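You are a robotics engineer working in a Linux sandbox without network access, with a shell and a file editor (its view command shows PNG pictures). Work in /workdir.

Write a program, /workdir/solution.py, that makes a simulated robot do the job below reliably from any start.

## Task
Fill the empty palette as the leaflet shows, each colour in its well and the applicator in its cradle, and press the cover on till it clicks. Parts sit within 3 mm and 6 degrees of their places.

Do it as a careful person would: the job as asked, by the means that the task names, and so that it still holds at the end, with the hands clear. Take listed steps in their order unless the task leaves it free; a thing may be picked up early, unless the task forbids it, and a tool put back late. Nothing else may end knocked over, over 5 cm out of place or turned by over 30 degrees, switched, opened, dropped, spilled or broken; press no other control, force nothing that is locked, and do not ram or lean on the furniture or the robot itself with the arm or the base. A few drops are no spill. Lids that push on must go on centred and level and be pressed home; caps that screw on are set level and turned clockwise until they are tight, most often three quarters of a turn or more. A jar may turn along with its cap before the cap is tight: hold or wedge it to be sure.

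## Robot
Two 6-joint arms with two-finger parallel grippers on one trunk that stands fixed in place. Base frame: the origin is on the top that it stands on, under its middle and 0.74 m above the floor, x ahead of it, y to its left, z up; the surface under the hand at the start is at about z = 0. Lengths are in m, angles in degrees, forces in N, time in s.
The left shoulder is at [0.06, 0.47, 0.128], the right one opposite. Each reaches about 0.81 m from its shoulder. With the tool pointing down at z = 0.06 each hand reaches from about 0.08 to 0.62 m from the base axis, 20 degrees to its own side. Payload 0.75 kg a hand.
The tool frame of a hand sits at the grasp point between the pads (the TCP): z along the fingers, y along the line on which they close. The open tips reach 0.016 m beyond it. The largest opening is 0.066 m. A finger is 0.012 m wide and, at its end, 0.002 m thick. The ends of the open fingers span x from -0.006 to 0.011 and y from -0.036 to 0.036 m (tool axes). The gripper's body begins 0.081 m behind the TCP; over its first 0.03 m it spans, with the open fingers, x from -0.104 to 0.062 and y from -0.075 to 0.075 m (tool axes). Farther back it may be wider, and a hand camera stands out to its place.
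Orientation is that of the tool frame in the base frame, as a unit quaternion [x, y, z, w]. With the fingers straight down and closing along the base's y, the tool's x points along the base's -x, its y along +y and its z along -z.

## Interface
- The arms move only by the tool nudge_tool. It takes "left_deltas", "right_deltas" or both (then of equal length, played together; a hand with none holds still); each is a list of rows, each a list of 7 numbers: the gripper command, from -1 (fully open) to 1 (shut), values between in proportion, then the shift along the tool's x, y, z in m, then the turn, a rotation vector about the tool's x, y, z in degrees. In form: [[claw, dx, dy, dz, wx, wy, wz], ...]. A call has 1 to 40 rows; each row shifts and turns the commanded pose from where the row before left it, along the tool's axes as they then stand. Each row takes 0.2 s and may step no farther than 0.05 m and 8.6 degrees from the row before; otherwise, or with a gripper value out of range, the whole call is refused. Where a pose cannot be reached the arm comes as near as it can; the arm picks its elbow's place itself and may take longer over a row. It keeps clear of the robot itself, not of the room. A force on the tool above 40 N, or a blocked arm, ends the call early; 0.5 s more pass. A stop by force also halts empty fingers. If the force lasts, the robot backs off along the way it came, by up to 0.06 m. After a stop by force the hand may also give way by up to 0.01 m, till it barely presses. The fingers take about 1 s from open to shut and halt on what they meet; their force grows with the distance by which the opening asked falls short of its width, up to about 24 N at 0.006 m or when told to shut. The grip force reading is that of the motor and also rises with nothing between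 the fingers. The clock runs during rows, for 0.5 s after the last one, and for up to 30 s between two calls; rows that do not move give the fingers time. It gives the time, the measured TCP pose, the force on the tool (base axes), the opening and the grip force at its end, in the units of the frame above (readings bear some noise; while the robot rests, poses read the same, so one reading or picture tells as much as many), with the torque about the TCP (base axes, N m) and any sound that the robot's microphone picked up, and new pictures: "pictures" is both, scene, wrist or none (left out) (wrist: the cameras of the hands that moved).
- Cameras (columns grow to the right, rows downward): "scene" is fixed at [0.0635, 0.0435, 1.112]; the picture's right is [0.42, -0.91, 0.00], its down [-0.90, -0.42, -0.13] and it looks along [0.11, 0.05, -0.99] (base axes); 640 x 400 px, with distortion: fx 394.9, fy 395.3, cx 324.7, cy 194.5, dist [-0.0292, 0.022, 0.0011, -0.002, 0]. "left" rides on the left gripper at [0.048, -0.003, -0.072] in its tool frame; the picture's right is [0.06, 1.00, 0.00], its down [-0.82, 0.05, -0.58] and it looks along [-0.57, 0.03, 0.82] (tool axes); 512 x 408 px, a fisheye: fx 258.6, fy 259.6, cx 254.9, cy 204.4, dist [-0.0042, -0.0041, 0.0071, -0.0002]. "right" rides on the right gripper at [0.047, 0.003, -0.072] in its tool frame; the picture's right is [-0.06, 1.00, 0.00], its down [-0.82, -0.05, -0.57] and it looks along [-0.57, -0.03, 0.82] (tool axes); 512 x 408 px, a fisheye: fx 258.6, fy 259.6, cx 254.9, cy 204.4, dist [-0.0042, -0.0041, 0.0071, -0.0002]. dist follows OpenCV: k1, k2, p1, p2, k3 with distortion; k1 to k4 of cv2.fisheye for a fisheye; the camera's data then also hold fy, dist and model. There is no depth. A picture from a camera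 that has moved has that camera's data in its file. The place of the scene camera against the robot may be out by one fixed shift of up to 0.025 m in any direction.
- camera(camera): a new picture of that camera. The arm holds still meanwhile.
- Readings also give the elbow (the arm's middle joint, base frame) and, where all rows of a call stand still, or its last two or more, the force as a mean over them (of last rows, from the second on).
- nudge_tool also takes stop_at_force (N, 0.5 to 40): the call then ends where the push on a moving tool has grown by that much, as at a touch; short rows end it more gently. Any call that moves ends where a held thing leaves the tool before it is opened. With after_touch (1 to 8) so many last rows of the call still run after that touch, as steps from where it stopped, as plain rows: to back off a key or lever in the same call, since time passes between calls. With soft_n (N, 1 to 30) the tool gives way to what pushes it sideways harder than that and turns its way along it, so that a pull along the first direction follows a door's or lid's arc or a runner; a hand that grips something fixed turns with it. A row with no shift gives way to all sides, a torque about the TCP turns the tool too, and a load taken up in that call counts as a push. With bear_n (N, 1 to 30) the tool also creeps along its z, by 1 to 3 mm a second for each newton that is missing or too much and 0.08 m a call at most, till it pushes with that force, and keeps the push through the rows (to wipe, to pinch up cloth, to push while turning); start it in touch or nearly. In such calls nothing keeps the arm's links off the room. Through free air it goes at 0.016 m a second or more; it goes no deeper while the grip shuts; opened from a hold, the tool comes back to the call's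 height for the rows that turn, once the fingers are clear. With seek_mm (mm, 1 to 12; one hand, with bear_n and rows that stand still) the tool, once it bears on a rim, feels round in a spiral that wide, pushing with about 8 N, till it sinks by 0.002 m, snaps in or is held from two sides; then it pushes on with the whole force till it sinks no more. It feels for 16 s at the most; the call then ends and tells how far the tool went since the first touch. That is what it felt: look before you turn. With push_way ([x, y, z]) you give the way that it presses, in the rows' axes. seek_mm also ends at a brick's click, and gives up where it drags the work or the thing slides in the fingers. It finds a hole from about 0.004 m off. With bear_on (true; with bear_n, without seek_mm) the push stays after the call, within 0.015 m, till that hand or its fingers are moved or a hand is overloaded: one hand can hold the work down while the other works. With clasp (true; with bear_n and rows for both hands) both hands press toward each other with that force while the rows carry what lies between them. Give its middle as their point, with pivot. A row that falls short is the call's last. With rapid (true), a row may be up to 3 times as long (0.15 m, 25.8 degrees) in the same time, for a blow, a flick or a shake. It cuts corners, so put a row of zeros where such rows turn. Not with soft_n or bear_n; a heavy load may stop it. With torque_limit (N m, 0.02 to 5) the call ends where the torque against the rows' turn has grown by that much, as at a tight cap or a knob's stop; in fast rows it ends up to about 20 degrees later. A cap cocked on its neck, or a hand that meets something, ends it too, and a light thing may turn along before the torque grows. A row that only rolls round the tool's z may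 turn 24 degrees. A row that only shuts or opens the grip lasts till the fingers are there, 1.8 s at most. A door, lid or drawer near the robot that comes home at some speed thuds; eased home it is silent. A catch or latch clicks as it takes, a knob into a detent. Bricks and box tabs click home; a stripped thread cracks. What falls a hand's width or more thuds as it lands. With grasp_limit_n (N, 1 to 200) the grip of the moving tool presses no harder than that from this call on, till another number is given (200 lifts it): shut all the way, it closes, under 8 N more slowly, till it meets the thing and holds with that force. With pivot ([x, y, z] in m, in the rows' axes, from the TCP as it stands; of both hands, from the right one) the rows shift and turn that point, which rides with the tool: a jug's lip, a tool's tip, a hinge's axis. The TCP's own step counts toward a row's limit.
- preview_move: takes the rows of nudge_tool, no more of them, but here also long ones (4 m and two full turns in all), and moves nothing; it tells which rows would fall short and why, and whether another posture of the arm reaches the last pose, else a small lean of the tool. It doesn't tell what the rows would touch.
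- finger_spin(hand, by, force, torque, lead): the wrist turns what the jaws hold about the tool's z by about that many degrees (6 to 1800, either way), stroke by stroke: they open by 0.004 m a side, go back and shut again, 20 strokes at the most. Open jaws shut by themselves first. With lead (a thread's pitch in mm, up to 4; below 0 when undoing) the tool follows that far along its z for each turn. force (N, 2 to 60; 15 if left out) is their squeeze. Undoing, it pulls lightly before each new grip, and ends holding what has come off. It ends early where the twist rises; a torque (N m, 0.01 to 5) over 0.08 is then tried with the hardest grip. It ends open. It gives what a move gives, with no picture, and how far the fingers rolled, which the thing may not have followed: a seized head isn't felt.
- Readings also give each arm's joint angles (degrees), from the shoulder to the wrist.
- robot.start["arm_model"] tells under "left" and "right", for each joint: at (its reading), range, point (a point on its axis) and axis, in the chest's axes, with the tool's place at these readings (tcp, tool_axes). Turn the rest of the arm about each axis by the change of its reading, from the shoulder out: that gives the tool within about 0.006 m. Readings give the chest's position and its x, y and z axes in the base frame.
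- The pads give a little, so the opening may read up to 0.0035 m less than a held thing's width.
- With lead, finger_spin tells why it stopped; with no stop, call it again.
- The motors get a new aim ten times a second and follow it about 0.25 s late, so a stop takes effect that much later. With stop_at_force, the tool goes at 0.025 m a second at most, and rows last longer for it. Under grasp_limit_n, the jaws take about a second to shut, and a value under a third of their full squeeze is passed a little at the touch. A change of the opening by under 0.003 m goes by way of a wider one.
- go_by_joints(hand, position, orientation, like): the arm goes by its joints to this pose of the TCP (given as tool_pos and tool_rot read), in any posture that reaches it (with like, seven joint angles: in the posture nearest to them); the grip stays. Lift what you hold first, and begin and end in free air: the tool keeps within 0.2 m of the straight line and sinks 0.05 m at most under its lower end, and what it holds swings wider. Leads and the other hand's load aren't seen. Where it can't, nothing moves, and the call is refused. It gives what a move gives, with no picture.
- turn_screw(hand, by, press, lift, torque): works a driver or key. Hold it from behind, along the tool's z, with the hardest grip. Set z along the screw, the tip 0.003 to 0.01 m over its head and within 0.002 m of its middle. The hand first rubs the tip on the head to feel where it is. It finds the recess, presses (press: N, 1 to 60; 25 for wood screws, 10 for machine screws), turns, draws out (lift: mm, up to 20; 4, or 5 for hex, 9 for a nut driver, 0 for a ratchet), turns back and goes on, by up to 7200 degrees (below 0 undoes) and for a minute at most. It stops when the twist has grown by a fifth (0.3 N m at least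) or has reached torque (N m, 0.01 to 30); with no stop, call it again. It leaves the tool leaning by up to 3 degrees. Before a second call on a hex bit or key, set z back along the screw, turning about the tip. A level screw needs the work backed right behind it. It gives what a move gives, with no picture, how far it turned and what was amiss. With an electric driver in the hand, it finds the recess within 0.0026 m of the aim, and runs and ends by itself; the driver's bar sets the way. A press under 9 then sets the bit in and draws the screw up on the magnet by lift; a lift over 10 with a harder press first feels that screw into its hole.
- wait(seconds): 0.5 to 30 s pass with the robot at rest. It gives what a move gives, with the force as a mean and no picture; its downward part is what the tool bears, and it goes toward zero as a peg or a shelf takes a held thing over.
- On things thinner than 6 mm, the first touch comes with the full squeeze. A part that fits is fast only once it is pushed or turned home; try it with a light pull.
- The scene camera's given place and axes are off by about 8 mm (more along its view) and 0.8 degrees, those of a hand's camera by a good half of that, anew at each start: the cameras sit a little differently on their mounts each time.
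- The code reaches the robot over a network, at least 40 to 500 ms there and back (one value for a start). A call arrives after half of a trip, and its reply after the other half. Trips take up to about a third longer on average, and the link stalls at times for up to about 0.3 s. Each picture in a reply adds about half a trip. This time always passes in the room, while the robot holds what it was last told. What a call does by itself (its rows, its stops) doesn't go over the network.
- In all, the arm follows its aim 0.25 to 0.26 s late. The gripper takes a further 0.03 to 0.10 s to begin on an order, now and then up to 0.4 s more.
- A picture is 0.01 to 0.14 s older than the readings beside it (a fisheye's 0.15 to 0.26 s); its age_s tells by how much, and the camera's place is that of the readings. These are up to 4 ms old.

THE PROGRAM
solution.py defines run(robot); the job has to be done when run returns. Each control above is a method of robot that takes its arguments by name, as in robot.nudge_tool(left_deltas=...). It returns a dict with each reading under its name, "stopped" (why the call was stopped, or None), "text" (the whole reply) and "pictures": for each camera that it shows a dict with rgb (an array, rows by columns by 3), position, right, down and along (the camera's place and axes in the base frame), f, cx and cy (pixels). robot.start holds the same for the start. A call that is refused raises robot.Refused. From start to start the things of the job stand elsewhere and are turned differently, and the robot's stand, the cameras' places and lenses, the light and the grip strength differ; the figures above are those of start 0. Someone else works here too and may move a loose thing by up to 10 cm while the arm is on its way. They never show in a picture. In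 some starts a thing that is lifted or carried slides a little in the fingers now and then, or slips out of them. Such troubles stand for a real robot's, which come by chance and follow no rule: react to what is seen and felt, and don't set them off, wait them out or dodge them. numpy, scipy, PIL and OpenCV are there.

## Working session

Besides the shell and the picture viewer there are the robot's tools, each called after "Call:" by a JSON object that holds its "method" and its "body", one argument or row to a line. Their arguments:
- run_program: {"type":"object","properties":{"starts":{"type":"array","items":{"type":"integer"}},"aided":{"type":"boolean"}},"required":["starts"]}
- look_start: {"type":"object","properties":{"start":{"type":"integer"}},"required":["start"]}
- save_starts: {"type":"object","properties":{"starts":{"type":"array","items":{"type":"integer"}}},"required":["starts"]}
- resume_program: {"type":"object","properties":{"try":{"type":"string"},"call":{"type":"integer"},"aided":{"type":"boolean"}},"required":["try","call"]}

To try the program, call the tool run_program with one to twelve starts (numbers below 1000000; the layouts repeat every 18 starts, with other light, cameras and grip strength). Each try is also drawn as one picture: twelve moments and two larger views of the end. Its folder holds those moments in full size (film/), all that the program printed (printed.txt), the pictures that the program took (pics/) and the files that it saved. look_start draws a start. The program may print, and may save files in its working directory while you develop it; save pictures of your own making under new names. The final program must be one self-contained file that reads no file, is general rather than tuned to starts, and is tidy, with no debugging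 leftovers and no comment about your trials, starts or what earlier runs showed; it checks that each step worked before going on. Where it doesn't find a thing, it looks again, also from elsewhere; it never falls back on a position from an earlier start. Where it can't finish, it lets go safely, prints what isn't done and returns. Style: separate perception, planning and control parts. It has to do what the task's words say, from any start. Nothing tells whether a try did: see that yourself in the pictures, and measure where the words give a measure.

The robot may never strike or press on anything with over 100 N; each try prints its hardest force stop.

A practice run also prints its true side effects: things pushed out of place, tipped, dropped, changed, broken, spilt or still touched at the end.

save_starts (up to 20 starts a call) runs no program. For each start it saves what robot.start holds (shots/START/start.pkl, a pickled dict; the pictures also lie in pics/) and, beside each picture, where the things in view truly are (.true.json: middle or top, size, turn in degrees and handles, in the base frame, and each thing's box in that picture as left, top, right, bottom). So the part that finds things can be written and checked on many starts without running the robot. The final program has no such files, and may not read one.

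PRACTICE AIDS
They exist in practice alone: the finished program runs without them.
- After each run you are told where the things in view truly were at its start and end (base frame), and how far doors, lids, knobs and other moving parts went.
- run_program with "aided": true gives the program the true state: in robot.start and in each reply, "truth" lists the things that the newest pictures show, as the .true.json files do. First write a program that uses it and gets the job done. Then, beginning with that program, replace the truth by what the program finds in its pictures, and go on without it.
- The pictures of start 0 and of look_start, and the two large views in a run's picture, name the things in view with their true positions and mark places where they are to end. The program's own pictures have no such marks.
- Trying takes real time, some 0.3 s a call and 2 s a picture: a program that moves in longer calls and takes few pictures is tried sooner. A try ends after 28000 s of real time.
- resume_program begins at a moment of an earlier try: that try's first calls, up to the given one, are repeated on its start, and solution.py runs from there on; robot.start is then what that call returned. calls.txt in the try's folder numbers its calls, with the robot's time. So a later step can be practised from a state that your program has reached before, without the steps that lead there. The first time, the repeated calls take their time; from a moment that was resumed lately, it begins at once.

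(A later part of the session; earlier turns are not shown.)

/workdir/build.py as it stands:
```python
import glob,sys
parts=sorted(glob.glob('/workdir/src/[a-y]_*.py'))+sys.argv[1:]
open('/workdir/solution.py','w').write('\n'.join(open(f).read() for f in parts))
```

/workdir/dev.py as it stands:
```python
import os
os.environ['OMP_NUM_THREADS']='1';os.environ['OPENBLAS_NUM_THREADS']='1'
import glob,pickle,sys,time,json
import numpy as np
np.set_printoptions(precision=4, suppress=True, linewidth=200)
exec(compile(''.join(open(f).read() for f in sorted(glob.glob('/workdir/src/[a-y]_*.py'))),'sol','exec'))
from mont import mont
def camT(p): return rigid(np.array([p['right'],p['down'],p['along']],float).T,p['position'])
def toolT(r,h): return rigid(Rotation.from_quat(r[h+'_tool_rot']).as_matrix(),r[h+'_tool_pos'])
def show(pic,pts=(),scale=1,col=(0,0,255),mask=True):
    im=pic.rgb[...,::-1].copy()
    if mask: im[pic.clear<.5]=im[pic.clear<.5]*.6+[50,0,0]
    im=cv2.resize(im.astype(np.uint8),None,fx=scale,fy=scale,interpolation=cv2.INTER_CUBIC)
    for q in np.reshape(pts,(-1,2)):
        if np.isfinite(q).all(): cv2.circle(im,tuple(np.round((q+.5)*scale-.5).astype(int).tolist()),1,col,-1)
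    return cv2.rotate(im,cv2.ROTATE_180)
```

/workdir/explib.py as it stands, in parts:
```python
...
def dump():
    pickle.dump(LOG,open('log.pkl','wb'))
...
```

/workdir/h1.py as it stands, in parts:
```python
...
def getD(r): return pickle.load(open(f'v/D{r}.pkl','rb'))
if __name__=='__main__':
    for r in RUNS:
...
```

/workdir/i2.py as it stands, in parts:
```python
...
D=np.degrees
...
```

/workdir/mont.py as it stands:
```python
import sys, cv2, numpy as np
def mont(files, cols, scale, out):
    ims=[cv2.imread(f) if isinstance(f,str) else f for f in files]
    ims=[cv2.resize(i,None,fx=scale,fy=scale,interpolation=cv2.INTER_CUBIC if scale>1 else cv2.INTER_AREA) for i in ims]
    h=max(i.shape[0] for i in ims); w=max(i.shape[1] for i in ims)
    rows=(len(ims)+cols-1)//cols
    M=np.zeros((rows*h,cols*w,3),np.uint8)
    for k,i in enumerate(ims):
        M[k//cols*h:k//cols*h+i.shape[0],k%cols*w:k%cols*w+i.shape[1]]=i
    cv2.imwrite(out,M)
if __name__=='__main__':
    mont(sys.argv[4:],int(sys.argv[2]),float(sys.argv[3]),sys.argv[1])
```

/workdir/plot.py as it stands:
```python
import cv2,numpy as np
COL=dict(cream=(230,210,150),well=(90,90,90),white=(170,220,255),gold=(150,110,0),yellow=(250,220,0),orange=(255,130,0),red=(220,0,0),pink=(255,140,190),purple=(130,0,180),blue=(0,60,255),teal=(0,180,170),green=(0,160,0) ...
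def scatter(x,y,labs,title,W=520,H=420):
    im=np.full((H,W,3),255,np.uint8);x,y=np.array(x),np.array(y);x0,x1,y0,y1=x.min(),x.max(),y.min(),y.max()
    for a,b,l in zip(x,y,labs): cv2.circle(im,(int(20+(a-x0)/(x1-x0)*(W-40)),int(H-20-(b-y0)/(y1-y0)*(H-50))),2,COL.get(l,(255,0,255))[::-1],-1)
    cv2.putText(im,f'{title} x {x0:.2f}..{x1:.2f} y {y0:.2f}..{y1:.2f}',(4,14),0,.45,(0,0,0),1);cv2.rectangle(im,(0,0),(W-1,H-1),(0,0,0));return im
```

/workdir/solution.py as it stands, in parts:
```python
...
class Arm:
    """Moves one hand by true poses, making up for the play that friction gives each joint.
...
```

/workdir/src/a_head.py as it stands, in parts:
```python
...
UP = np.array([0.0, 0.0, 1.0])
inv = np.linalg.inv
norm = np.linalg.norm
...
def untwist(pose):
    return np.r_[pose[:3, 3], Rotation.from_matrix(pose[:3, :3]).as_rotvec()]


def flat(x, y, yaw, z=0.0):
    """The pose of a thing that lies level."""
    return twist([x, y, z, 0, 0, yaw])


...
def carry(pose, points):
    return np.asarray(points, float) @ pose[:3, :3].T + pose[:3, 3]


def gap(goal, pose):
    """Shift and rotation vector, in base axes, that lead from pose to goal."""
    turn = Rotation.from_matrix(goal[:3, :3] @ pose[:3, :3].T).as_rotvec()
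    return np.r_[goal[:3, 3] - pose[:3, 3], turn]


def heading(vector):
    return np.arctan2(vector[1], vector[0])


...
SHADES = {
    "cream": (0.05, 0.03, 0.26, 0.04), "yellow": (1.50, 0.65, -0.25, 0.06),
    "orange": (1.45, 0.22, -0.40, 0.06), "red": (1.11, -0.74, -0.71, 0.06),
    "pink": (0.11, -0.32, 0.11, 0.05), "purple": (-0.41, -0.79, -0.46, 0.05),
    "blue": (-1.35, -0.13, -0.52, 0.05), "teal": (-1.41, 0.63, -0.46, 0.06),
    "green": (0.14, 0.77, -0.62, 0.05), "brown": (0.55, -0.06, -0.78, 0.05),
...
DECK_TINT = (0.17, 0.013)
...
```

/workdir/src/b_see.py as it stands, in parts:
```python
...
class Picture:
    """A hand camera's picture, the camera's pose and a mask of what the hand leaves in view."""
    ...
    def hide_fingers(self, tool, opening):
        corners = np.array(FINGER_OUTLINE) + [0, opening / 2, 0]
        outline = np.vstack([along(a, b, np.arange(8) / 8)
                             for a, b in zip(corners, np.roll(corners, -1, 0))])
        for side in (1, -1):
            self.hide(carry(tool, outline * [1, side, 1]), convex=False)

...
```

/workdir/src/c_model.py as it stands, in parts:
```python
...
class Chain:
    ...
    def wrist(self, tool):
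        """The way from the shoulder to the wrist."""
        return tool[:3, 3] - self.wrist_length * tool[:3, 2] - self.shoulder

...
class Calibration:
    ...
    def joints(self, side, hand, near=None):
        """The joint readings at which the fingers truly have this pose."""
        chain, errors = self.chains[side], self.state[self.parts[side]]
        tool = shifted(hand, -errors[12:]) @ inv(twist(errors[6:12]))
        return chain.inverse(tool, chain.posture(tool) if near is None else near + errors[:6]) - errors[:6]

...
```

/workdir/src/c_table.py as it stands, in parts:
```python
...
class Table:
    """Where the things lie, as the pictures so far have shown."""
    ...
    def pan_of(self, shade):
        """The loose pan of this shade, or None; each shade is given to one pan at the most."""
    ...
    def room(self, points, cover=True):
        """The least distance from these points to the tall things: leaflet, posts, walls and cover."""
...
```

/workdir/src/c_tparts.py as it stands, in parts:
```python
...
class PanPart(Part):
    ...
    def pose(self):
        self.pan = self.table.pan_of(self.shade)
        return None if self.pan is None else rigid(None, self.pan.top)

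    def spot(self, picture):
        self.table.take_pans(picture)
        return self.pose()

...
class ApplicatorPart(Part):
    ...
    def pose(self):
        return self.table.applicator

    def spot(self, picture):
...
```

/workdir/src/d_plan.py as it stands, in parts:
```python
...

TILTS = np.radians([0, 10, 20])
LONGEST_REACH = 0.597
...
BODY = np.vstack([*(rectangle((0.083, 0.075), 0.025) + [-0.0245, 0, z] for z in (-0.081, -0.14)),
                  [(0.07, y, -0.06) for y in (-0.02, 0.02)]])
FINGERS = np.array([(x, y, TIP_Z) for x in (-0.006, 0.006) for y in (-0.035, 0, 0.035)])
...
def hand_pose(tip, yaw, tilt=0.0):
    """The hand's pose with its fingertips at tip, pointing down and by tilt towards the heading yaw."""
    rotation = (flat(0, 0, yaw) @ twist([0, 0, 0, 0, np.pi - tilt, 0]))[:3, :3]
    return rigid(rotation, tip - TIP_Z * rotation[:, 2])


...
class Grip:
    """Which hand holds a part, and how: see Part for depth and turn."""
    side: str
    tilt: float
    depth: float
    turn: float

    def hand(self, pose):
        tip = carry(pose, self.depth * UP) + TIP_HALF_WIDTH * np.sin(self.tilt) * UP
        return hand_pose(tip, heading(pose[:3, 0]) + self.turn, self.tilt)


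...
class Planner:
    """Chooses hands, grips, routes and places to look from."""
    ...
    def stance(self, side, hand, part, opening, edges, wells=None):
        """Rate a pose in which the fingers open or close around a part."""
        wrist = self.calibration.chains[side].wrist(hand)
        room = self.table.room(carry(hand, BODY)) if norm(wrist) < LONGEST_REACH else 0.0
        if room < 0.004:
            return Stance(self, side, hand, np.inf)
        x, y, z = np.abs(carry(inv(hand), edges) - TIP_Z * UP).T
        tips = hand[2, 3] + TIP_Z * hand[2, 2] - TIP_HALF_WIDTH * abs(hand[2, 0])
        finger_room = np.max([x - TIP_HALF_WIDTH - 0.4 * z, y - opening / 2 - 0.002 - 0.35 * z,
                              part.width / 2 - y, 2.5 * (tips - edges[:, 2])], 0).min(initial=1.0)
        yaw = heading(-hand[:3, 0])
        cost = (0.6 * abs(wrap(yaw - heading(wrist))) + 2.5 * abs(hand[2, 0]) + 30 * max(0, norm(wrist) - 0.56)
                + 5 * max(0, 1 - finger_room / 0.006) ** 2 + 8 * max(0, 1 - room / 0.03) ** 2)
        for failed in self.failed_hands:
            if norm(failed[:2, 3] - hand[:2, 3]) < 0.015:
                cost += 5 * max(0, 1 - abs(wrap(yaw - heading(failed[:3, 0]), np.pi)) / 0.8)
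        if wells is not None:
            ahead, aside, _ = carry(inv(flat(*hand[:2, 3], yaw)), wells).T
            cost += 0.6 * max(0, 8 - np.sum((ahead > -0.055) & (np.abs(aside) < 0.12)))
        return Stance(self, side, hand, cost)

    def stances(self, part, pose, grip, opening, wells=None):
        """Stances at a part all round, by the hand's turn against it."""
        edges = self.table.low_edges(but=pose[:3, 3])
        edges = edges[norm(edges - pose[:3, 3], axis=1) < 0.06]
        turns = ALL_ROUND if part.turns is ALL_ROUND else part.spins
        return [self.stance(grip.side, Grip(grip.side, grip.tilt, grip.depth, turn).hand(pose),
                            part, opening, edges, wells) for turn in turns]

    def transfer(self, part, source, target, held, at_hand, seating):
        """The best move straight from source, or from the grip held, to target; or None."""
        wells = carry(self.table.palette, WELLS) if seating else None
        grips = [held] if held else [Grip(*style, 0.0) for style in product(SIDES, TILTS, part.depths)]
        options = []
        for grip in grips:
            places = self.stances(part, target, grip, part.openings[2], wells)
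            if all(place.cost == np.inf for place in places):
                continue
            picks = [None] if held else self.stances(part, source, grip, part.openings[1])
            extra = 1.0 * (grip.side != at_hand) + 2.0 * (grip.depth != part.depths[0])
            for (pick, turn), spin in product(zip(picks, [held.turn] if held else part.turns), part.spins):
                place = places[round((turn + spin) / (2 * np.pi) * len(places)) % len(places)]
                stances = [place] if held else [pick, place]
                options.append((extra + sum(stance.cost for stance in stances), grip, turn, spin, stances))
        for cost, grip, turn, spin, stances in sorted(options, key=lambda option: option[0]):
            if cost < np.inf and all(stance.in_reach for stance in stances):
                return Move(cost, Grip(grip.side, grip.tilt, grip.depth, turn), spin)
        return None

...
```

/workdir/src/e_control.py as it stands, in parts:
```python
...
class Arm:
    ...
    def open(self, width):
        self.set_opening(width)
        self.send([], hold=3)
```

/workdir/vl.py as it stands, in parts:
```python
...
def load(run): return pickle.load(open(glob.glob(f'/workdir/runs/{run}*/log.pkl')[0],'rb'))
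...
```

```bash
            if side not in self.calibration.tuned and not self.calibration.take_mount(views[side]):
                raise Setback(f"the {side} fingers do not show in their camera")
        if not [view for side in SIDES for view in views[side] if self.see_palette(view, True) is not None]:
            raise Setback("the palette does not show")
        for side in reversed(SIDES):
            self.use(side)
            close = [self.find_palette([(0.11, -50), (0.13, -20), (0.16, 0)]),
                     self.find_palette([(0.085, 50), (0.12, 30), (0.16, 0)])]
            self.calibration.take_cast(views[side] + close)
            views[side] += close
        self.table.take_survey([self.calibration.picture(view) for side in SIDES for view in views[side]])

    def find_palette(self, ways):
        """Look for the palette around where it was; gives the view that shows it."""
        for pose in self.planner.lookouts(self.arm.side, self.table.palette[:3, 3], ways):
            view = self.view_from(pose)
            if self.see_palette(view, search=True) is not None:
                return view
        raise Setback("the palette is not found")

    def read_leaflet(self):
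        if self.table.leaflet is not None:
            self.use("right")
            for pose in self.planner.reading_poses():
                shades = read_leaflet(self.calibration.picture(self.view_from(pose)), self.table.leaflet)
                if shades:
                    return shades
        self.survey()
        raise Setback("the leaflet cannot be read")

    def search(self, part, around):
        """Look for a part that is not where it was: first nearby, then everywhere."""
        if around is not None:
            self.use(self.planner.nearer_side(around))
            self.arm.set_opening(FULL_OPENING)
            for pose in self.planner.lookouts(self.arm.side, around, [(0.15, 0), (0.15, -70), (0.15, 70)]):
                if part.spot(self.calibration.picture(self.view_from(pose))) is not None:
                    return
        self.survey()

    # Handling

    def install(self, part):
        """Bring a part to its seat, by way of spots on the table where one grip will not do."""
        for _ in range(4):
            load = self.load
            source = self.arm.hand @ load.in_hand if load else part.pose()
            if source is None:
                self.survey()
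                raise Setback(f"{part.name} is not found")
            plan = self.planner.relay if load and load.misses >= 3 else self.planner.move
            move = plan(part, source, load and load.grip, self.arm.side)
            if move is None:
                self.put_back() if load else self.survey()
                raise Setback(f"no hand can bring {part.name} to its place")
            if not load:
                self.pick(part, source, move.grip)
            if move.spot is None:
                return self.seat(move.spin)
            self.set_down(move.spot @ flat(0, 0, move.spin))
        raise Setback(f"{part.name} does not get to its place")

    def pick(self, part, expected, grip):
        self.use(grip.side)
        arm, (high, low) = self.arm, part.pick_looks
        arm.set_opening(part.openings[0])
        pose = part.spot(self.calibration.picture(self.view_from(shifted(grip.hand(expected), high * UP))))
        if pose is None:
            self.search(part, expected[:3, 3])
        if pose is None or norm(gap(pose, expected) * [1, 1, 1, 0, 0, 0.05]) > 0.012:
            raise Setback(f"{part.name} is not where it was")
        view = arm.view(arm.path(shifted(grip.hand(pose), low * UP)))
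        pose = part.refine(self.calibration.picture(view), pose)
        hand = grip.hand(pose)
        arm.set_opening(part.openings[1])
        arm.go(shifted(hand, min(low, 0.02) * UP), within=0.003)
        arm.open(part.openings[1])
        self.planner.failed_hands.append(hand)
        arm.go(hand, within=0.0015, tries=2)
        if norm(gap(hand, arm.hand)[:3]) > 0.004:
            raise Setback(f"the fingers do not get down to {part.name}")
        arm.close(part.squeeze)
        in_hand = inv(arm.hand) @ pose
        in_hand[1, 3] = 0.0
        self.load = Load(part, grip, in_hand, pose)
        part.note_taken()
        self.check_load()
        arm.rise(0.022)
        self.check_load()
        self.planner.failed_hands.pop()

    def check_load(self):
        if self.load and abs(self.arm.opening - self.load.part.width) > 0.004:
            raise Setback(f"{self.load.part.name} is not in the fingers")

    def see_load(self, view):
        """Note how the part sits in the fingers by now."""
        load, hand = self.load, self.arm.hand
        picture = self.calibration.picture(view, fingers_hidden=isinstance(load.part, CoverPart))
        load.in_hand = inv(hand) @ load.part.refine_held(picture, hand @ load.in_hand)

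    def seat(self, spin):
        """Put the part in hand into its place in the palette, and check it."""
        arm, load, part = self.arm, self.load, self.load.part
        load.misses += 1
        place = part.place @ flat(0, 0, spin)
        seat = self.table.palette @ place
        for height in part.place_looks:
            above = shifted(load.hand_for(seat), height * UP)
            view = self.view_from(above) if height == part.place_looks[0] else arm.view(arm.path(above, 0.01))
            self.check_load()
            self.see_load(view)
            palette = self.see_palette(view)
            if palette is None or norm(gap(palette @ place, seat)[:2]) > 0.012:
                self.find_palette([(0.11, 0), (0.13, -50), (0.13, 50), (0.17, 0)])
                raise Setback("the palette is not where it was")
            seat = palette @ place
        hand = load.hand_for(seat)
        arm.go(shifted(hand, height * UP), within=0.001)
        self.press_cover(hand) if isinstance(part, CoverPart) else self.press_in(hand)
        self.let_go(part.note_seated)
        self.check_seated(part, place)

    def press_in(self, hand):
        self.arm.lower(shifted(hand, -0.002 * UP))
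        if self.arm.hand[2, 3] > hand[2, 3] + 0.0015:
            self.arm.push(0.004)
        if self.arm.hand[2, 3] > hand[2, 3] + 0.0028:
            raise Setback(f"{self.load.part.name} does not go in")

    def press_cover(self, hand):
        self.arm.lower(hand)
        for _ in range(6):
            if self.arm.heard("snap"):
                return self.arm.push(0.004)
            self.arm.push(0.004)
        raise Setback("the cover does not click")

    def let_go(self, note):
        arm, part = self.arm, self.load.part
        arm.follow(arm.path(arm.hand), free=False)
        self.load = None
        note()
        arm.open(part.openings[2])
        arm.rise(0.025)

    def check_seated(self, part, place):
        arm = self.arm
        arm.set_opening(FULL_OPENING)
        view = arm.view(arm.path(shifted(arm.hand, 0.04 * UP)))
        for ways in ([(0.10, 0), (0.13, 40)], [(0.12, -45), (0.15, 20)], None):
            palette = self.see_palette(view)
            pose = None if palette is None else part.see_seated(self.calibration.picture(view), palette @ place)
            if pose is not None:
                error = untwist(inv(palette @ place) @ pose @ flat(0, 0, np.pi * (pose[:3, 0] @ (palette @ place)[:3, 0] < 0)))
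                if norm(error[:2]) < 0.0022 and abs(error[5]) < 0.07:
                    return
            if ways:
                view = self.find_palette(ways)
        part.note_loose(self.table.palette @ place if pose is None else pose)
        raise Setback(f"{part.name} does not sit in its place")

    def set_down(self, pose):
        """Stand the part in hand on the table."""
        arm, load = self.arm, self.load
        self.see_load(self.view_from(shifted(load.hand_for(pose), 0.03 * UP)))
        arm.go(shifted(load.hand_for(pose), 0.008 * UP), within=0.003)
        arm.lower(shifted(load.hand_for(pose), -0.003 * UP))
        self.let_go(lambda: load.part.note_loose(load.part.resting(arm.hand @ load.in_hand)))

    def put_back(self):
        self.set_down(self.load.origin)

    def recover(self):
        """Note where a part that left the fingers must be, and lift the hand clear."""
        arm, load = self.arm, self.load
        if load and abs(arm.opening - load.part.width) > 0.004:
            self.load = None
            load.part.note_loose(load.part.resting(arm.hand @ load.in_hand))
            arm.open(max(load.part.openings[2], arm.opening + 0.006))
        if arm.hand[2, 3] < 0.055:
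            arm.rise(0.065 - arm.hand[2, 3])

    def finish(self):
        """Leave the hands empty and clear of the things."""
        if self.load:
            self.put_back()
        self.arm.set_opening(FULL_OPENING)
        self.park()


def run(robot):
    job = Job(robot)
    try:
        job.do()
    except (Setback, robot.Refused) as trouble:
        print(f"Giving up ({trouble}). Not done: {', '.join(job.todo)}.")
    try:
        job.persist(job.finish)
    except (Setback, robot.Refused) as trouble:
        print(f"The hand could not be withdrawn ({trouble}).")
E
python - <<'E'
def sub(f,a,b,n=1):
    s=open(f).read();assert a in s,(f,a);open(f,'w').write(s.replace(a,b,n))
sub('src/a_head.py','CRADLE = np.array([0.0, -0.0645, 0.0])','CRADLE, CRADLE_AXIS_Z = np.array([0.0, -0.0645, 0.0]), 0.0165')
sub('src/a_head.py','COVER_WALL, COVER_HEIGHT = 0.003, 0.019','COVER_WALL, COVER_HEIGHT, COVER_SEAT_Z = 0.003, 0.019, 0.006')
E
cat > i2.py <<'E'
from dev import *
from plot import *
RUNS=[r.split('/')[-1] for r in sorted(glob.glob('runs/01[01]_*'))]
NAMES='cream yellow orange red pink purple blue teal green brown grey black'.split()
D=np.degrees
for r in RUNS[int(sys.argv[1]):int(sys.argv[2])]:
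    d=pickle.load(open(f'v/D{r}.pkl','rb'));tb=d['table'];pl=Planner(tb);side='right';t0=time.time();out=[]
    q={s:tb.calibration.joints(s,high_pose(*REST[s])) for s in SIDES}
    for part in [PanPart(tb,w,s) for w,s in enumerate(NAMES)]+[ApplicatorPart(tb),CoverPart(tb)]:
        for k in range(3):
            src=part.pose();m=pl.move(part,src,None,side)
            if m is None: out.append(f'NONE {part.name} {src[:2,3]}');break
            g=m.grip;side=g.side
            def go(goal,load):
                p=pl.route(side,q[side],goal,load);pts=np.vstack([BODY,FINGERS,*load]);q[side]=p[-1]
                rm=min(tb.room(carry(tb.calibration.hand(side,x),pts)) for x in p)
                lim=tb.calibration.chains[side].limits;mg=min(np.min(np.array(p)-lim[:,0]),np.min(lim[:,1]-np.array(p)))
                return f'{len(p)}'+(f'!room{rm*1e3:.0f}' if rm<.012 else '')+(f'!lim{D(mg):.0f}' if mg<.035 else '')
            a=go(shifted(g.hand(src),part.pick_looks[0]*UP),[]);part.note_taken()
            tg=(tb.palette@part.place if m.spot is None else m.spot)@flat(0,0,m.spin)
            q[side]=tb.calibration.joints(side,shifted(g.hand(src),.022*UP))
            b=go(shifted(g.hand(tg),part.place_looks[0]*UP),[part.outline(inv(g.hand(src))@src)])
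            out.append(f"{part.name.split()[1][:4]}:{side[0]} t{D(g.tilt):.0f}{'s' if g.depth!=part.depths[0] else ''} c{m.cost:.1f} {a}/{b}"+('' if m.spot is None else f' >{m.spot[:2,3].round(2)}'))
            if m.spot is None: part.note_seated();break
            part.note_loose(tg)
    print(r,f'{time.time()-t0:.0f}s',' | '.join(out))
E
python i2.py 0 3
```

```text
010_start100 5s crea:l t0 c1.9 8/17 | yell:l t10 c1.7 22/24 | oran:l t20 c8.2 14/15 | red:l t0 c1.0 16/13 >[0.2  0.02] | red:r t0 c1.0 13/10 | pink:l t0 c1.3 9/9 | purp:l t10 c1.7 10/11 | blue:r t0 c1.1 8/8 | teal:l t0 c2.1 14/14 >[0.18 0.04] | teal:r t0 c1.1 8/10 | gree:r t0 c3.4 12/10 | brow:r t20 c1.8 7/10 | grey:l t20 c2.9 12/15 | NONE the black pan [0.5837 0.2641] | appl:r t0 c1.5 9/11 | cove:r t0 c0.3 10/9
010_start101 3s crea:l t0 c1.8 9/22 | yell:r t0 c1.4 13/9 | oran:l t20 c4.1 18/20 | red:l t0 c1.9 24/22 >[0.2  0.02] | red:r t0 c1.0 8/10 | pink:l t0 c1.9 13/15 | purp:l t10 c1.5 13/14 | blue:l t20 c2.0 9/10 | teal:l t0 c1.1 15/13 >[0.18 0.04] | teal:r t0 c1.1 9/10 | gree:r t20 c2.2 9/9 | brow:l t0 c1.8 11/18 | grey:l t20 c2.4 14/12 | blac:r t20 c4.1 9/14 | appl:r t0 c0.6 6/11 | cove:r t0 c0.4 10/10
010_start102 6s crea:l t0 c3.0 8/14 >[0.16 0.04] | crea:r t0 c1.5 14/12 | yell:l t20 c4.8 21/23 >[ 0.22 -0.02] | yell:r t0 c1.1 9/9 | oran:l t20 c11.6 10/16 | red:l t20 c2.8 14/13 | pink:r t0 c5.8 8/17 | purp:l t20 c4.4 10/13 | blue:l t10 c1.7 15/15 | teal:l t10 c1.0 15/14 | gree:l t20 c2.4 16/18 | brow:l t10 c1.3 13/14 | grey:l t0 c0.8 15/17 | blac:l t0 c0.5 14/13 | appl:l t10 c2.7 10/19 | cove:r t0 c1.5 18/17
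```

```bash
cd /workdir && (python i2.py 3 9 > v/o1.txt &  python i2.py 9 15 > v/o2.txt; wait); cat v/o1.txt v/o2.txt | tr '|' '\n' | grep -E "start|NONE|!|c[5-9]\.|c1[0-9]\.|s c" | cut -c1-70 | tr '\n' '|'; echo; cat > i3.py <<'E'
from dev import *
d=pickle.load(open(f'v/D010_start100.pkl','rb'));tb=d['table'];pl=Planner(tb);part=PanPart(tb,11,'black');src=part.pose()
print(carry(inv(tb.leaflet),src[:3,3]),untwist(tb.leaflet),d['T'].keys())
for t in np.radians([0,10,20,28]):
    st=pl.stances(part,src,Grip('left',t,-.0085,0),.047)
    print(np.degrees(t),[(i*15,round(norm(tb.calibration.chains['left'].wrist(s.hand)),3),round(tb.room(carry(s.hand,BODY))*1e3),round(s.cost,1),s.in_reach) for i,s in enumerate(st) if i<8 or i>16])
E
python i3.py | sed 's/np.float64//g; s/np.//g'
```

```text
011_start103 3s crea:l t10 c2.0 10/23 | blue:l t20s c5.7 12/13 |011_start104 3s crea:l t0 c1.0 6/15 | purp:r t10 c5.1 14/11 |011_start105 4s crea:l t0 c1.4 7/16 | red:l t20 c5.9 8/9 | pink:l t20 c6.0 23/17 | NONE the brown pan [0.0861 0.3384] |011_start106 2s crea:l t20 c5.6 12/27 | teal:l t20 c5.6 21/21 |011_start107 2s crea:l t0 c1.2 9/9 | oran:r t10s c5.6 14/9 | brow:l t0 c5.6 11!room5/16!room5 | NONE the applicator [ 0.1217 -0.3128] |011_start108 2s crea:l t0 c1.1 10/12 | red:l t20 c6.1 21/23 |011_start109 5s crea:l t0 c1.8 13/10 | NONE the green pan [0.1529 0.3622] |011_start110 5s crea:l t0 c1.3 7/13 | brow:l t20 c6.7 17/19 | grey:l t0 c5.3 16/8 >[0.12 0.04] | blac:r t20s c11.5 10/16 |011_start111 3s crea:l t0 c2.3 10/17 | red:l t0 c5.6 15/14 >[0.12 0.04] | blac:l t20 c5.5 24/14 >[0.14 0.04] |011_start112 2s crea:l t0 c1.2 8/10 | red:l t20 c5.3 20/20 |011_start113 2s crea:l t20 c4.3 10/17 |011_start114 4s crea:l t10 c2.2 10/21 | blue:l t0 c6.6 17!room8/14!room8 >[ 0.16 -0.02] |
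[0.0624 0.2744 0.013 ] [ 0.5118 -0.008   0.      0.      0.     -0.0349] dict_keys(['empty palette', 'cream eyeshadow pan', 'yellow eyeshadow pan', 'orange eyeshadow pan', 'red eyeshadow pan', 'pink eyeshadow pan', 'purple eyeshadow pan', 'blue eyeshadow pan', 'teal eyeshadow pan', 'green eyeshadow pan', 'brown eyeshadow pan', 'grey eyeshadow pan', 'black eyeshadow pan', 'double-ended applicator', 'clear palette cover', 'palette leaflet', 'gold eyeshadow pan', 'palette cover tray', 'white eyeshadow pan', 'eyeshadow pan tray'])
0.0 [(0, (0.57), -10, inf, True), (15, (0.57), -11, inf, True), (30, (0.57), -18, inf, True), (45, (0.57), -24, inf, True), (60, (0.57), -22, inf, True), (75, (0.57), -9, inf, True), (90, (0.57), -5, inf, True), (105, (0.57), -8, inf, True), (255, (0.57), -54, inf, True), (270, (0.57), -41, inf, True), (285, (0.57), -38, inf, True), (300, (0.57), -40, inf, True), (315, (0.57), -45, inf, True), (330, (0.57), -52, inf, True), (345, (0.57), -33, inf, True)]
10.0 [(0, (0.536), -10, inf, True), (15, (0.541), -9, inf, True), (30, (0.548), -14, inf, True), (45, (0.556), -24, inf, True), (60, (0.566), -37, inf, True), (75, (0.575), -35, inf, True), (90, (0.585), -18, inf, True), (105, (0.593), -20, inf, False), (255, (0.567), -39, inf, True), (270, (0.558), -24, inf, True), (285, (0.549), -21, inf, True), (300, (0.542), -24, inf, True), (315, (0.536), -30, inf, True), (330, (0.533), -41, inf, True), (345, (0.533), -29, inf, True)]
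20.0 [(0, (0.501), -10, inf, True), (15, (0.512), -12, inf, True), (30, (0.526), -16, inf, True), (45, (0.544), -26, inf, True), (60, (0.563), -43, inf, True), (75, (0.581), -40, inf, True), (90, (0.599), -42, inf, False), (105, (0.615), -32, inf, False), (255, (0.565), -19, inf, True), (270, (0.546), -3, inf, True), (285, (0.529), 0, inf, True), (300, (0.514), -6, inf, True), (315, (0.503), -10, inf, True), (330, (0.497), -18, inf, True), (345, (0.496), -24, inf, True)]
28.0 [(0, (0.475), -10, inf, True), (15, (0.49), -11, inf, True), (30, (0.511), -17, inf, True), (45, (0.535), -27, inf, True), (60, (0.561), -45, inf, True), (75, (0.587), -47, inf, True), (90, (0.611), -58, inf, False), (105, (0.632), -48, inf, False), (255, (0.565), -1, inf, True), (270, (0.539), 15, (4.0), True), (285, (0.514), 17, (3.4), True), (300, (0.493), 9, (5.5), True), (315, (0.477), 6, (6.4), True), (330, (0.468), -3, inf, True), (345, (0.468), -20, inf, True)]
```

```bash
cd /workdir && python - <<'E'
def sub(f,a,b,n=1):
    s=open(f).read();assert a in s,(f,a);open(f,'w').write(s.replace(a,b,n))
f='src/d_plan.py'
sub(f,'TILTS = np.radians([0, 10, 20])','# How far the fingers may point ahead (degrees), and what each tilt costs.\nTILTS = {0: 0.0, 10: 0.8, 20: 1.6, 30: 5.0, -10: 1.5, -20: 3.0}')
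sub(f,'[(0.07, y, -0.06) for y','[(0.062, y, -0.06) for y')
sub(f,'TIP_HALF_WIDTH * np.sin(self.tilt) * UP\n        return hand_pose(tip, heading(pose[:3, 0]) + self.turn, self.tilt)','TIP_HALF_WIDTH * abs(np.sin(tilt)) * UP\n        return hand_pose(tip, heading(pose[:3, 0]) + self.turn, tilt)')
sub(f,'''    def hand(self, pose):
''','''    def hand(self, pose):
        tilt = np.radians(self.tilt)
''')
sub(f,' + 2.5 * abs(hand[2, 0])','')
sub(f,'extra = 1.0 * (grip.side != at_hand)','extra = TILTS[grip.tilt] + 1.0 * (grip.side != at_hand)')
sub(f,'    tilt: float\n','    tilt: int\n')
sub('i2.py','t{D(g.tilt):.0f}','t{g.tilt}')
E
(python i2.py 0 8 > v/o1.txt &  python i2.py 8 15 > v/o2.txt; wait); cat v/o1.txt v/o2.txt | tr '|' '\n' | grep -E "start|NONE|!|c[6-9]\.|c1[0-9]\.|s c|t30|t-" | cut -c1-70 | tr '\n' '|'
```

```text
010_start100 4s crea:l t0 c1.9 8/17 | oran:l t30 c7.1 15/13 | teal:l t30 c7.3 15/17 | blac:l t30 c7.0 27/29 |010_start101 3s crea:l t0 c1.8 9/22 | red:l t30 c9.5 24/27 | teal:l t30 c6.2 17/18 |010_start102 5s crea:l t0 c3.0 8/14 >[0.16 0.04] | yell:l t30 c7.6 21/26 | oran:l t20 c10.5 16/16 |011_start103 4s crea:l t10 c1.9 10/23 | blue:l t20s c5.6 12/13 | teal:l t30 c6.3 11/12 | blac:l t30 c5.3 15/16 |011_start104 4s crea:l t0 c1.0 6/15 | grey:l t30 c7.1 20/25 |011_start105 4s crea:l t0 c1.1 7/16 | pink:l t-10 c3.9 28/23 | brow:l t-10 c3.6 12/17 |011_start106 4s crea:l t20 c5.5 12/27 | teal:l t30 c5.0 11/20 |011_start107 4s crea:l t0 c1.2 9/9 | oran:r t10s c5.6 14/9 | brow:l t-10 c2.4 11/16 | appl:r t-20 c4.5 11/14 |011_start108 4s crea:l t0 c1.1 10/12 | red:l t-20 c6.0 17/39 |011_start109 4s crea:l t0 c1.8 13/10 | teal:l t30 c9.8 15/19 | gree:l t-10 c2.4 17/16 | blac:l t30 c5.3 15/25 |011_start110 9s crea:l t0 c1.3 7/13 | brow:l t20 c6.6 17/19 | grey:r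 t30 c7.9 13/15 | blac:r t20s c11.4 14/16 |011_start111 5s crea:l t0 c2.3 10/17 | blac:l t30 c6.3 10/25 |011_start112 4s crea:l t0 c1.2 8/10 | red:l t-10 c4.9 26/21 |011_start113 4s crea:l t20 c4.2 10/17 |011_start114 4s crea:l t10 c2.2 10/21 | oran:l t30 c6.3 12/18 | blue:l t-20 c6.5 15/25 |
```

```bash
cd /workdir && sed -i 's/30: 5.0, -10/30: 9.0, -10/' src/d_plan.py && df -h . | tail -1 && ls runs/011_start103/pics | head -12 && cat > x_log.py <<'E'

import pickle,sys,time,traceback
np.set_printoptions(precision=1, suppress=True, linewidth=220)
LOG=[];MM=np.array([1e3,1e3,1e3,57.3,57.3,57.3]);JOB=[];TRUE={};NOW=[0]
def note(**k): LOG.append(k)
def caller(n=3):
    f=sys._getframe(2);names=[]
    while f and len(names)<n:
        if f.f_code.co_name not in('view_from','<lambda>','<listcomp>','follow','persist','_w','w','do','run','send'): names.append(f.f_code.co_name)
        f=f.f_back
    return '<'.join(names)
_send=Arm.send
def send(self,commands,hold=0,**o):
    try: _send(self,commands,hold,**o)
    finally:
        NOW[0]=self.reply['t']
        for t in self.reply.get('truth') or []: TRUE[t['name']]=t
        note(kind='send',tag=caller(),side=self.side,cmd=self.command.copy(),q=self.joints.copy(),sag=self.sag.copy(),play=self.play.copy(),opts=o,hand=self.hand,reply={k:v for k,v in self.reply.items() if k!='pictures'})
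        h=[l for l in self.reply['text'].splitlines() if l.startswith('heard')]
        if h: print('   ',NOW[0],h)
Arm.send=send
_view=Arm.view
def view(self,path):
    v=_view(self,path);c=self.calibration;j=JOB[0]
    note(kind='look',n=sum(e['kind']=='look' for e in LOG),tag=caller(2),t=self.reply['t'],side=self.side,shot={**v.shot,'rgb':cv2.imencode('.png',v.shot['rgb'])[1]},hand=self.hand,mount=c.mounts[self.side],cast=c.casts[self.side],q=self.joints.copy(),opening=self.opening,truth=self.reply.get('truth'),state=c.state.copy(),filled=j.table.filled,in_hand=j.load and j.load.in_hand.copy())
    return v
Arm.view=view
def nlook(): return sum(e['kind']=='look' for e in LOG)-1
def wrapm(cls,name,after):
    f=getattr(cls,name)
    def _w(self,*a,**k):
        r=f(self,*a,**k);after(self,r,*a,**k);return r
    setattr(cls,name,_w)
wrapm(Job,'__init__',lambda s,r,*a:JOB.append(s))
def _mv(s,m,part,src,held,side):
    print(f'[{NOW[0]:.0f}s #{nlook()}] {part.name} at',src[:3,3]*1e3,None if m is None else f'{m.grip.side} t{m.grip.tilt} d{m.grip.depth*1e3} turn{np.degrees(m.grip.turn):.0f} spin{np.degrees(m.spin):.0f} c{m.cost:.1f}'+('' if m.spot is None else f' spot{m.spot[:2,3]*1e3}'),'held' if held else '')
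wrapm(Planner,'move',_mv)
for C in (PanPart,ApplicatorPart,CoverPart):
    wrapm(C,'refine',lambda s,r,p,pose:print('    refine',gap(r,pose)*MM,'FAILED' if r is pose else ''))
    wrapm(C,'refine_held',lambda s,r,p,pose:print('    held',untwist(inv(JOB[0].arm.hand)@r)[:3]*1e3,'d',untwist(inv(pose)@r)*MM,'FAILED' if r is pose else ''))
    wrapm(C,'see_seated',lambda s,r,p,seat:print('    seated',None if r is None else untwist(inv(seat)@r)*MM,truth_rel(s)))
def truth_rel(part):
    n={'the applicator':'double-ended applicator','the cover':'clear palette cover'}.get(part.name) or part.shade+' eyeshadow pan'
    if n not in TRUE or 'empty palette' not in TRUE: return ''
    t,p=TRUE[n],TRUE['empty palette'];e=carry(inv(flat(*p['centre'][:2],np.radians(p['yaw']))),t['centre'])-part.place[:3,3]
    return f"TRUE {e[:2]*1e3} {t['foot_top_z']} tilt {t['tilt']}"
_tp=Table.take_palette
def tp(self,view,held=None,search=False):
    b=self.palette;r=_tp(self,view,held,search)
    if r is None:
        if not search: print(f'    #{nlook()} no palette')
    elif JOB[0].table.leaflet is not None and (norm(gap(r,b)[:3])>.002 or JOB[0].load): print('    pal',gap(r,b)*MM,'post',gap(self.palette,b)[[0,1,5]]*[1e3,1e3,57])
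    return r
Table.take_palette=tp
_close=Arm.close
def close(self,sq):
    e=gap(JOB[0].planner.failed_hands[-1],self.hand);_close(self,sq);print('    grasp err',e[:3]*1e3,'opening',self.opening)
Arm.close=close
for nm in('press_in','press_cover'):
    def mk(f):
        def w(self,hand):
            e=gap(self.arm.hand,hand)[:3]*1e3
            try: return f(self,hand)
            finally: print('    hover',e,'pressed',gap(self.arm.hand,hand)*MM,self.arm.reply[self.arm.side+'_wrist_force'])
        return w
    setattr(Job,nm,mk(getattr(Job,nm)))
wrapm(Job,'survey',lambda s,r:print('survey',NOW[0],'pal',untwist(s.table.palette)[[0,1,5]]*[1e3,1e3,57.3],'pans',len(s.table.pans),[n for n in SHADES if s.table.pan_of(n) is None and n not in s.table.contents],'trays',len(s.table.trays),[x is not None for x in (s.table.leaflet,s.table.cover,s.table.applicator)]))
_run=run
def run(robot):
    note(kind='start',start=robot.start);t0=time.process_time()
    try: _run(robot)
    except Exception: traceback.print_exc(file=sys.stdout)
    finally:
        print('END t',NOW[0],'cpu',time.process_time()-t0,'looks',nlook(),'sends',sum(e['kind']=='send' for e in LOG));pickle.dump(LOG,open('log.pkl','wb'))
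E
cat > vl.py <<'E'
from dev import *
def load(run):
    L=pickle.load(open(glob.glob(f'/workdir/runs/{run}*/log.pkl')[0],'rb'))
    for e in L:
        if e['kind']=='look' and e['shot']['rgb'].ndim<3: e['shot']['rgb']=cv2.imdecode(e['shot']['rgb'],1)
    return L
def looks(run): return [e for e in load(run) if e['kind']=='look']
def picof(e,mask=True):
    p=Picture(e['shot'],e['hand']@e['mount'],e.get('cast',DECK_TINT))
    if mask: p.hide_fingers(e['hand'],e['opening'])
    return p
if __name__=='__main__':
    L=looks(sys.argv[1]);ims=[]
    idx=eval(sys.argv[2]) if len(sys.argv)>2 else range(len(L))
    for i in idx:
        if i>=len(L):break
        e=L[i];im=show(picof(e),mask=False);cv2.putText(im,f"{i} {e['tag']}",(5,20),0,.6,(0,255,255),2);ims.append(im)
    mont(ims,int(sys.argv[3]) if len(sys.argv)>3 else 4,float(sys.argv[4]) if len(sys.argv)>4 else 0.8,'v/a.png')
E
python build.py x_log.py && python -c "import solution"
```

```text
/dev/vda        252G  2.2G   80G   3% /
000_left.json
000_left.png
000_right.json
000_right.png
000_scene.json
000_scene.png
001_left.json
001_left.png
002_left.json
002_left.png
004_left.json
004_left.png
```

Call:
{"method": "run_program", "body": {
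  "starts": [1],
  "aided": true
}}

```text
start 1: the program ran to its end; ended at 269 s after 136 calls; force stops 0; side effects: none; picture: runs/012_start1/film.png
truly, at the start (base frame, m): empty palette middle [0.345, -0.068, 0.009], turned -90.0 degrees; cream eyeshadow pan middle [0.162, 0.004, 0.007], turned -140.0 degrees; yellow eyeshadow pan middle [0.376, 0.108, 0.011], turned 46.0 degrees; orange eyeshadow pan middle [0.241, 0.399, 0.007], turned -114.0 degrees; red eyeshadow pan middle [0.355, 0.386, 0.007], turned -5.0 degrees; pink eyeshadow pan middle [0.256, 0.248, 0.011], turned -180.0 degrees; purple eyeshadow pan middle [0.251, 0.119, 0.011], turned 145.0 degrees; blue eyeshadow pan middle [0.058, 0.177, 0.007], turned 65.0 degrees; teal eyeshadow pan middle [0.312, 0.291, 0.011], turned 176.0 degrees; green eyeshadow pan middle [0.157, 0.361, 0.007], turned -143.0 degrees; brown eyeshadow pan middle [0.167, 0.163, 0.007], turned 180.0 degrees; grey eyeshadow pan middle [0.441, 0.173, 0.011], turned 47.0 degrees; black eyeshadow pan middle [0.516, 0.365, 0.007], turned 52.0 degrees; double-ended applicator middle [0.111, -0.231, 0.005], turned 61.0 degrees; clear palette cover middle [0.385, -0.369, 0.024], turned -94.0 degrees; palette cover tray middle [0.357, -0.368, 0.005], turned -94.0 degrees
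truly, at the end (base frame, m): empty palette middle [0.346, -0.07, 0.009], turned -90.0 degrees; cream eyeshadow pan middle [0.213, -0.015, 0.007], turned 77.0 degrees; yellow eyeshadow pan middle [0.376, 0.108, 0.011], turned 46.0 degrees; orange eyeshadow pan middle [0.241, 0.399, 0.007], turned -114.0 degrees; red eyeshadow pan middle [0.355, 0.386, 0.007], turned -5.0 degrees; pink eyeshadow pan middle [0.256, 0.248, 0.011], turned -180.0 degrees; purple eyeshadow pan middle [0.251, 0.119, 0.011], turned 145.0 degrees; blue eyeshadow pan middle [0.058, 0.177, 0.007], turned 65.0 degrees; teal eyeshadow pan middle [0.312, 0.291, 0.011], turned 176.0 degrees; green eyeshadow pan middle [0.157, 0.361, 0.007], turned -143.0 degrees; brown eyeshadow pan middle [0.167, 0.163, 0.007], turned 180.0 degrees; grey eyeshadow pan middle [0.441, 0.173, 0.011], turned 47.0 degrees; black eyeshadow pan middle [0.516, 0.365, 0.007], turned 52.0 degrees; double-ended applicator middle [0.111, -0.231, 0.005], turned 61.0 degrees; clear palette cover middle [0.385, -0.369, 0.024], turned -94.0 degrees; palette cover tray middle [0.357, -0.368, 0.005], turned -94.0 degrees
 
    pal [ 0.  -0.4 -0.   0.1  0.  -0. ] post [ 0.  -0.2 -0. ]
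    hover [-0.5 -0.7  9.1] pressed [ 0.9 -0.5  3.2 -0.7 -0.2  0.3] [-1.2, 1.6, 10.7]
Setback: the cream pan does not go in
[190s #36] the cream pan at [395.8   0.3  57.1] left t10 d-8.5 turn285 spin105 c0.9 held
    held [-0.7  0.3  5. ] d [-0.4  2.4  2.  -0.  -0.   0. ] 
    pal [ 0.1 -0.2 -0.2  0.   0.  -0. ] post [ 0.  -0.1 -0. ]
    held [-0.2  0.2  4. ] d [-0.2  0.7  0.9 -0.   0.   0. ] 
    pal [ 0.1 -0.1  0.1 -0.  -0.  -0.1] post [ 0. -0. -0.]
    hover [0.3 0.8 7.7] pressed [ 1.7 -1.4  5.5 -0.6 -0.6  0. ] [-2.0, 3.8, 14.0]
Setback: the cream pan does not go in
[199s #38] the cream pan at [394.9  -0.9  60.8] left t10 d-8.5 turn285 spin105 c0.9 held
    held [1.  0.1 1.9] d [-0.5  1.4  1.9  0.   0.  -0. ] 
    pal [ 0.1 -0.2  0.3 -0.  -0.   0. ] post [ 0. -0.  0.]
    held [1.5 0.2 0.9] d [-0.1  0.7  0.8  0.  -0.   0. ] 
    pal [ 0.1 -0.3 -0.   0.  -0.  -0.1] post [ 0.  -0.1 -0. ]
    hover [0.1 0.1 8.4] pressed [ 1.1 -0.8  7.7 -0.4 -0.3 -0.1] [-2.2, 5.6, 16.1]
Setback: the cream pan does not go in
    held [ 2.8 -1.  -1.4] d [-1.6  1.3  2.1  0.   0.   0. ] 
[218s #41] the cream pan at [202.4  -2.   13. ] left t10 d-8.5 turn285 spin105 c0.9 
    refine [0.7 1.9 0.8 0.  0.  0. ] 
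    grasp err [-0.5 -0.6  1. ] opening 0.0284
    held [-5.   0.1  6. ] d [ 0.3 -0.8 -0.8  0.   0.   0. ] 
    pal [ 0.5 -0.2 -0.2  0.   0.  -0.1] post [ 0.2 -0.1 -0. ]
    held [-5.2  0.1  6.4] d [ 0.1 -0.3 -0.4 -0.  -0.   0. ] 
    pal [ 0.2 -0.3 -0.1  0.1  0.1 -0.2] post [ 0.1 -0.2 -0. ]
    hover [-0.2  0.   9.4] pressed [ 1.8 -3.1  4.3 -0.7 -0.5 -0. ] [-3.0, 3.8, 8.1]
Setback: the cream pan does not go in
[241s #45] the cream pan at [398.3  -3.5  60.8] left t10 d-8.5 turn285 spin150 c3.2 held
    held [-2.8 -0.2  2.7] d [-1.2  2.8  3.3  0.  -0.   0. ] 
    pal [-0.1  0.   0.   0.  -0.1 -0. ] post [-0. -0. -0.]
    held [-1.1 -0.3  0.5] d [-0.6  2.   1.9  0.  -0.   0. ] 
    pal [-0.1  0.1  0.1  0.1  0.  -0.1] post [-0. -0. -0.]
    hover [-1.1 -0.   8.8] pressed [-0.6 -0.8  8.8 -0.4 -0.4 -0.1] [-4.8, 5.0, 16.8]
Setback: the cream pan does not go in
Giving up (the cream pan does not go in). Not done: the cream pan, the yellow pan, the orange pan, the red pan, the pink pan, the purple pan, the blue pan, the teal pan, the green pan, the brown pan, the grey pan, the black pan, the applicator, the cover.
    held [-0.2 -0.9 -0.3] d [-0.8  0.8  0.7 -0.  -0.  -0. ] 
END t 269.0 cpu 21.263882865 looks 48 sends 136
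```

```bash
cd /workdir && cat runs/012_start1/printed.txt | cut -c1-160 | head -50 && python vl.py 012 "[17,18,19,20,21,22,23,24]" 4 0.8
```

```text
survey 56.5 pal [341.6 -67.6 -89.9] pans 14 [] trays 2 [True, True, True]
[72s #16] the cream pan at [158.1   4.1  13. ] right t0 d-8.5 turn75 spin345 c1.7 
    refine [-0.9 -2.3  4.8  0.   0.   0. ] 
    grasp err [-1.3  0.5  0.4] opening 0.0283
    held [-1.3  0.   9.2] d [ 0.2  1.1 -2.6 -0.   0.  -0. ] 
    pal [ 0.3  0.1  0.2  0.  -0.1  0.1] post [0.1 0.1 0. ]
    held [-0.3 -0.   8. ] d [-0.2 -1.   1.3 -0.   0.   0. ] 
    pal [-0.1  0.1  0.3  0.  -0.  -0. ] post [-0.  0. -0.]
    hover [ 2.2 -1.1  8.5] pressed [ 1.4  0.5  2.6  0.4 -0.4 -0.2] [1.6, 0.4, 11.5]
    seated [ 0.1  2.2  0.6  0.  -0.  -0. ] TRUE [1.  4.7] [0.005, 0.028] tilt 14
    seated [-1.1  2.   0.1  0.   0.  -0. ] TRUE [1.  4.7] [0.005, 0.028] tilt 14
    seated None TRUE [1.  4.7] [0.005, 0.028] tilt 14
Setback: the cream pan does not sit in its place
[113s #23] the cream pan at [394.2   1.8  20. ] left t10 d-8.5 turn330 spin60 c2.3 
    refine [0. 0. 0. 0. 0. 0.] FAILED
    grasp err [-0.7 -0.5 -0.2] opening 0.0287
    held [0.2 0.6 4.2] d [-2.5  2.1  2.2 -0.  -0.  -0. ] 
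    pal [ 0.8 -0.2  0.3 -0.   0.  -0. ] post [ 0.5 -0.2 -0. ]
    held [0.6 0.6 3.5] d [-0.4  0.2  0.6 -0.  -0.   0. ] 
    pal [ 0.7  0.1  0.1 -0.  -0.1  0. ] post [0.2 0.  0. ]
    hover [0.7 0.  7.4] pressed [ 0.2 -0.7  5.3 -0.4 -0.5  0.1] [-0.9, 2.0, 13.8]
Setback: the cream pan does not go in
[139s #27] the cream pan at [395.    1.4  60.1] left t10 d-8.5 turn330 spin60 c0.9 held
    held [0.6 0.1 3.2] d [-0.2 -0.4  0.3  0.   0.  -0. ] 
    pal [-0.1 -0.   0.2 -0.1 -0.   0. ] post [-0.1  0.   0. ]
    held [ 0.2 -0.1  3.9] d [ 0.3 -0.4 -0.7  0.  -0.   0. ] 
    pal [0.4 0.1 0.1 0.  0.  0. ] post [0.1 0.  0. ]
    hover [ 0.1 -0.1  8. ] pressed [ 0.7 -1.8  5.  -0.7 -0.4 -0.2] [-1.3, 0.9, 12.5]
Setback: the cream pan does not go in
[150s #29] the cream pan at [394.4  -0.2  60.9] left t10 d-8.5 turn330 spin60 c0.9 held
    held [ 0.1 -0.1  4.1] d [ 0.1 -0.1 -0.2 -0.  -0.  -0. ] 
    pal [-0.3  0.   0.1 -0.1 -0.1  0. ] post [-0.1  0.  -0. ]
    held [-0.1 -0.1  4.5] d [ 0.2 -0.1 -0.3 -0.  -0.   0. ] 
    pal [ 0.3  0.1 -0.1  0.1  0.  -0. ] post [ 0.1  0.  -0. ]
    hover [0.4 0.7 8.2] pressed [ 0.6  0.3  4.  -0.1 -0.2  0.1] [-4.4, 6.3, 10.6]
Setback: the cream pan does not go in
    held [ 1.6 -0.8  1.3] d [-2.2  0.5  2.8 -0.  -0.  -0. ] 
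[168s #32] the cream pan at [202.3  -1.2  13. ] left t10 d-8.5 turn285 spin105 c0.9 
    refine [0.2 1.2 0.9 0.  0.  0. ] 
    grasp err [-0.6  0.2  0. ] opening 0.0281
    held [-2.5 -0.   7.2] d [ 0.3 -1.3 -0.6 -0.  -0.   0. ] 
    pal [-0.1 -0.1 -0.4 -0.  -0.1  0. ] post [-0.1 -0.   0. ]
    held [-2.8  0.1  7.4] d [ 0.1 -0.3 -0.2 -0.   0.   0. ] 
    pal [ 0.  -0.4 -0.   0.1  0.  -0. ] post [ 0.  -0.2 -0. ]
    hover [-0.5 -0.7  9.1] pressed [ 0.9 -0.5  3.2 -0.7 -0.2  0.3] [-1.2, 1.6, 10.7]
Setback: the cream pan does not go in
[190s #36] the cream pan at [395.8   0.3  57.1] left t10 d-8.5 turn285 spin105 c0.9 held
    held [-0.7  0.3  5. ] d [-0.4  2.4  2.  -0.  -0.   0. ] 
    pal [ 0.1 -0.2 -0.2  0.   0.  -0. ] post [ 0.  -0.1 -0. ]
    held [-0.2  0.2  4. ] d [-0.2  0.7  0.9 -0.   0.   0. ] 
```

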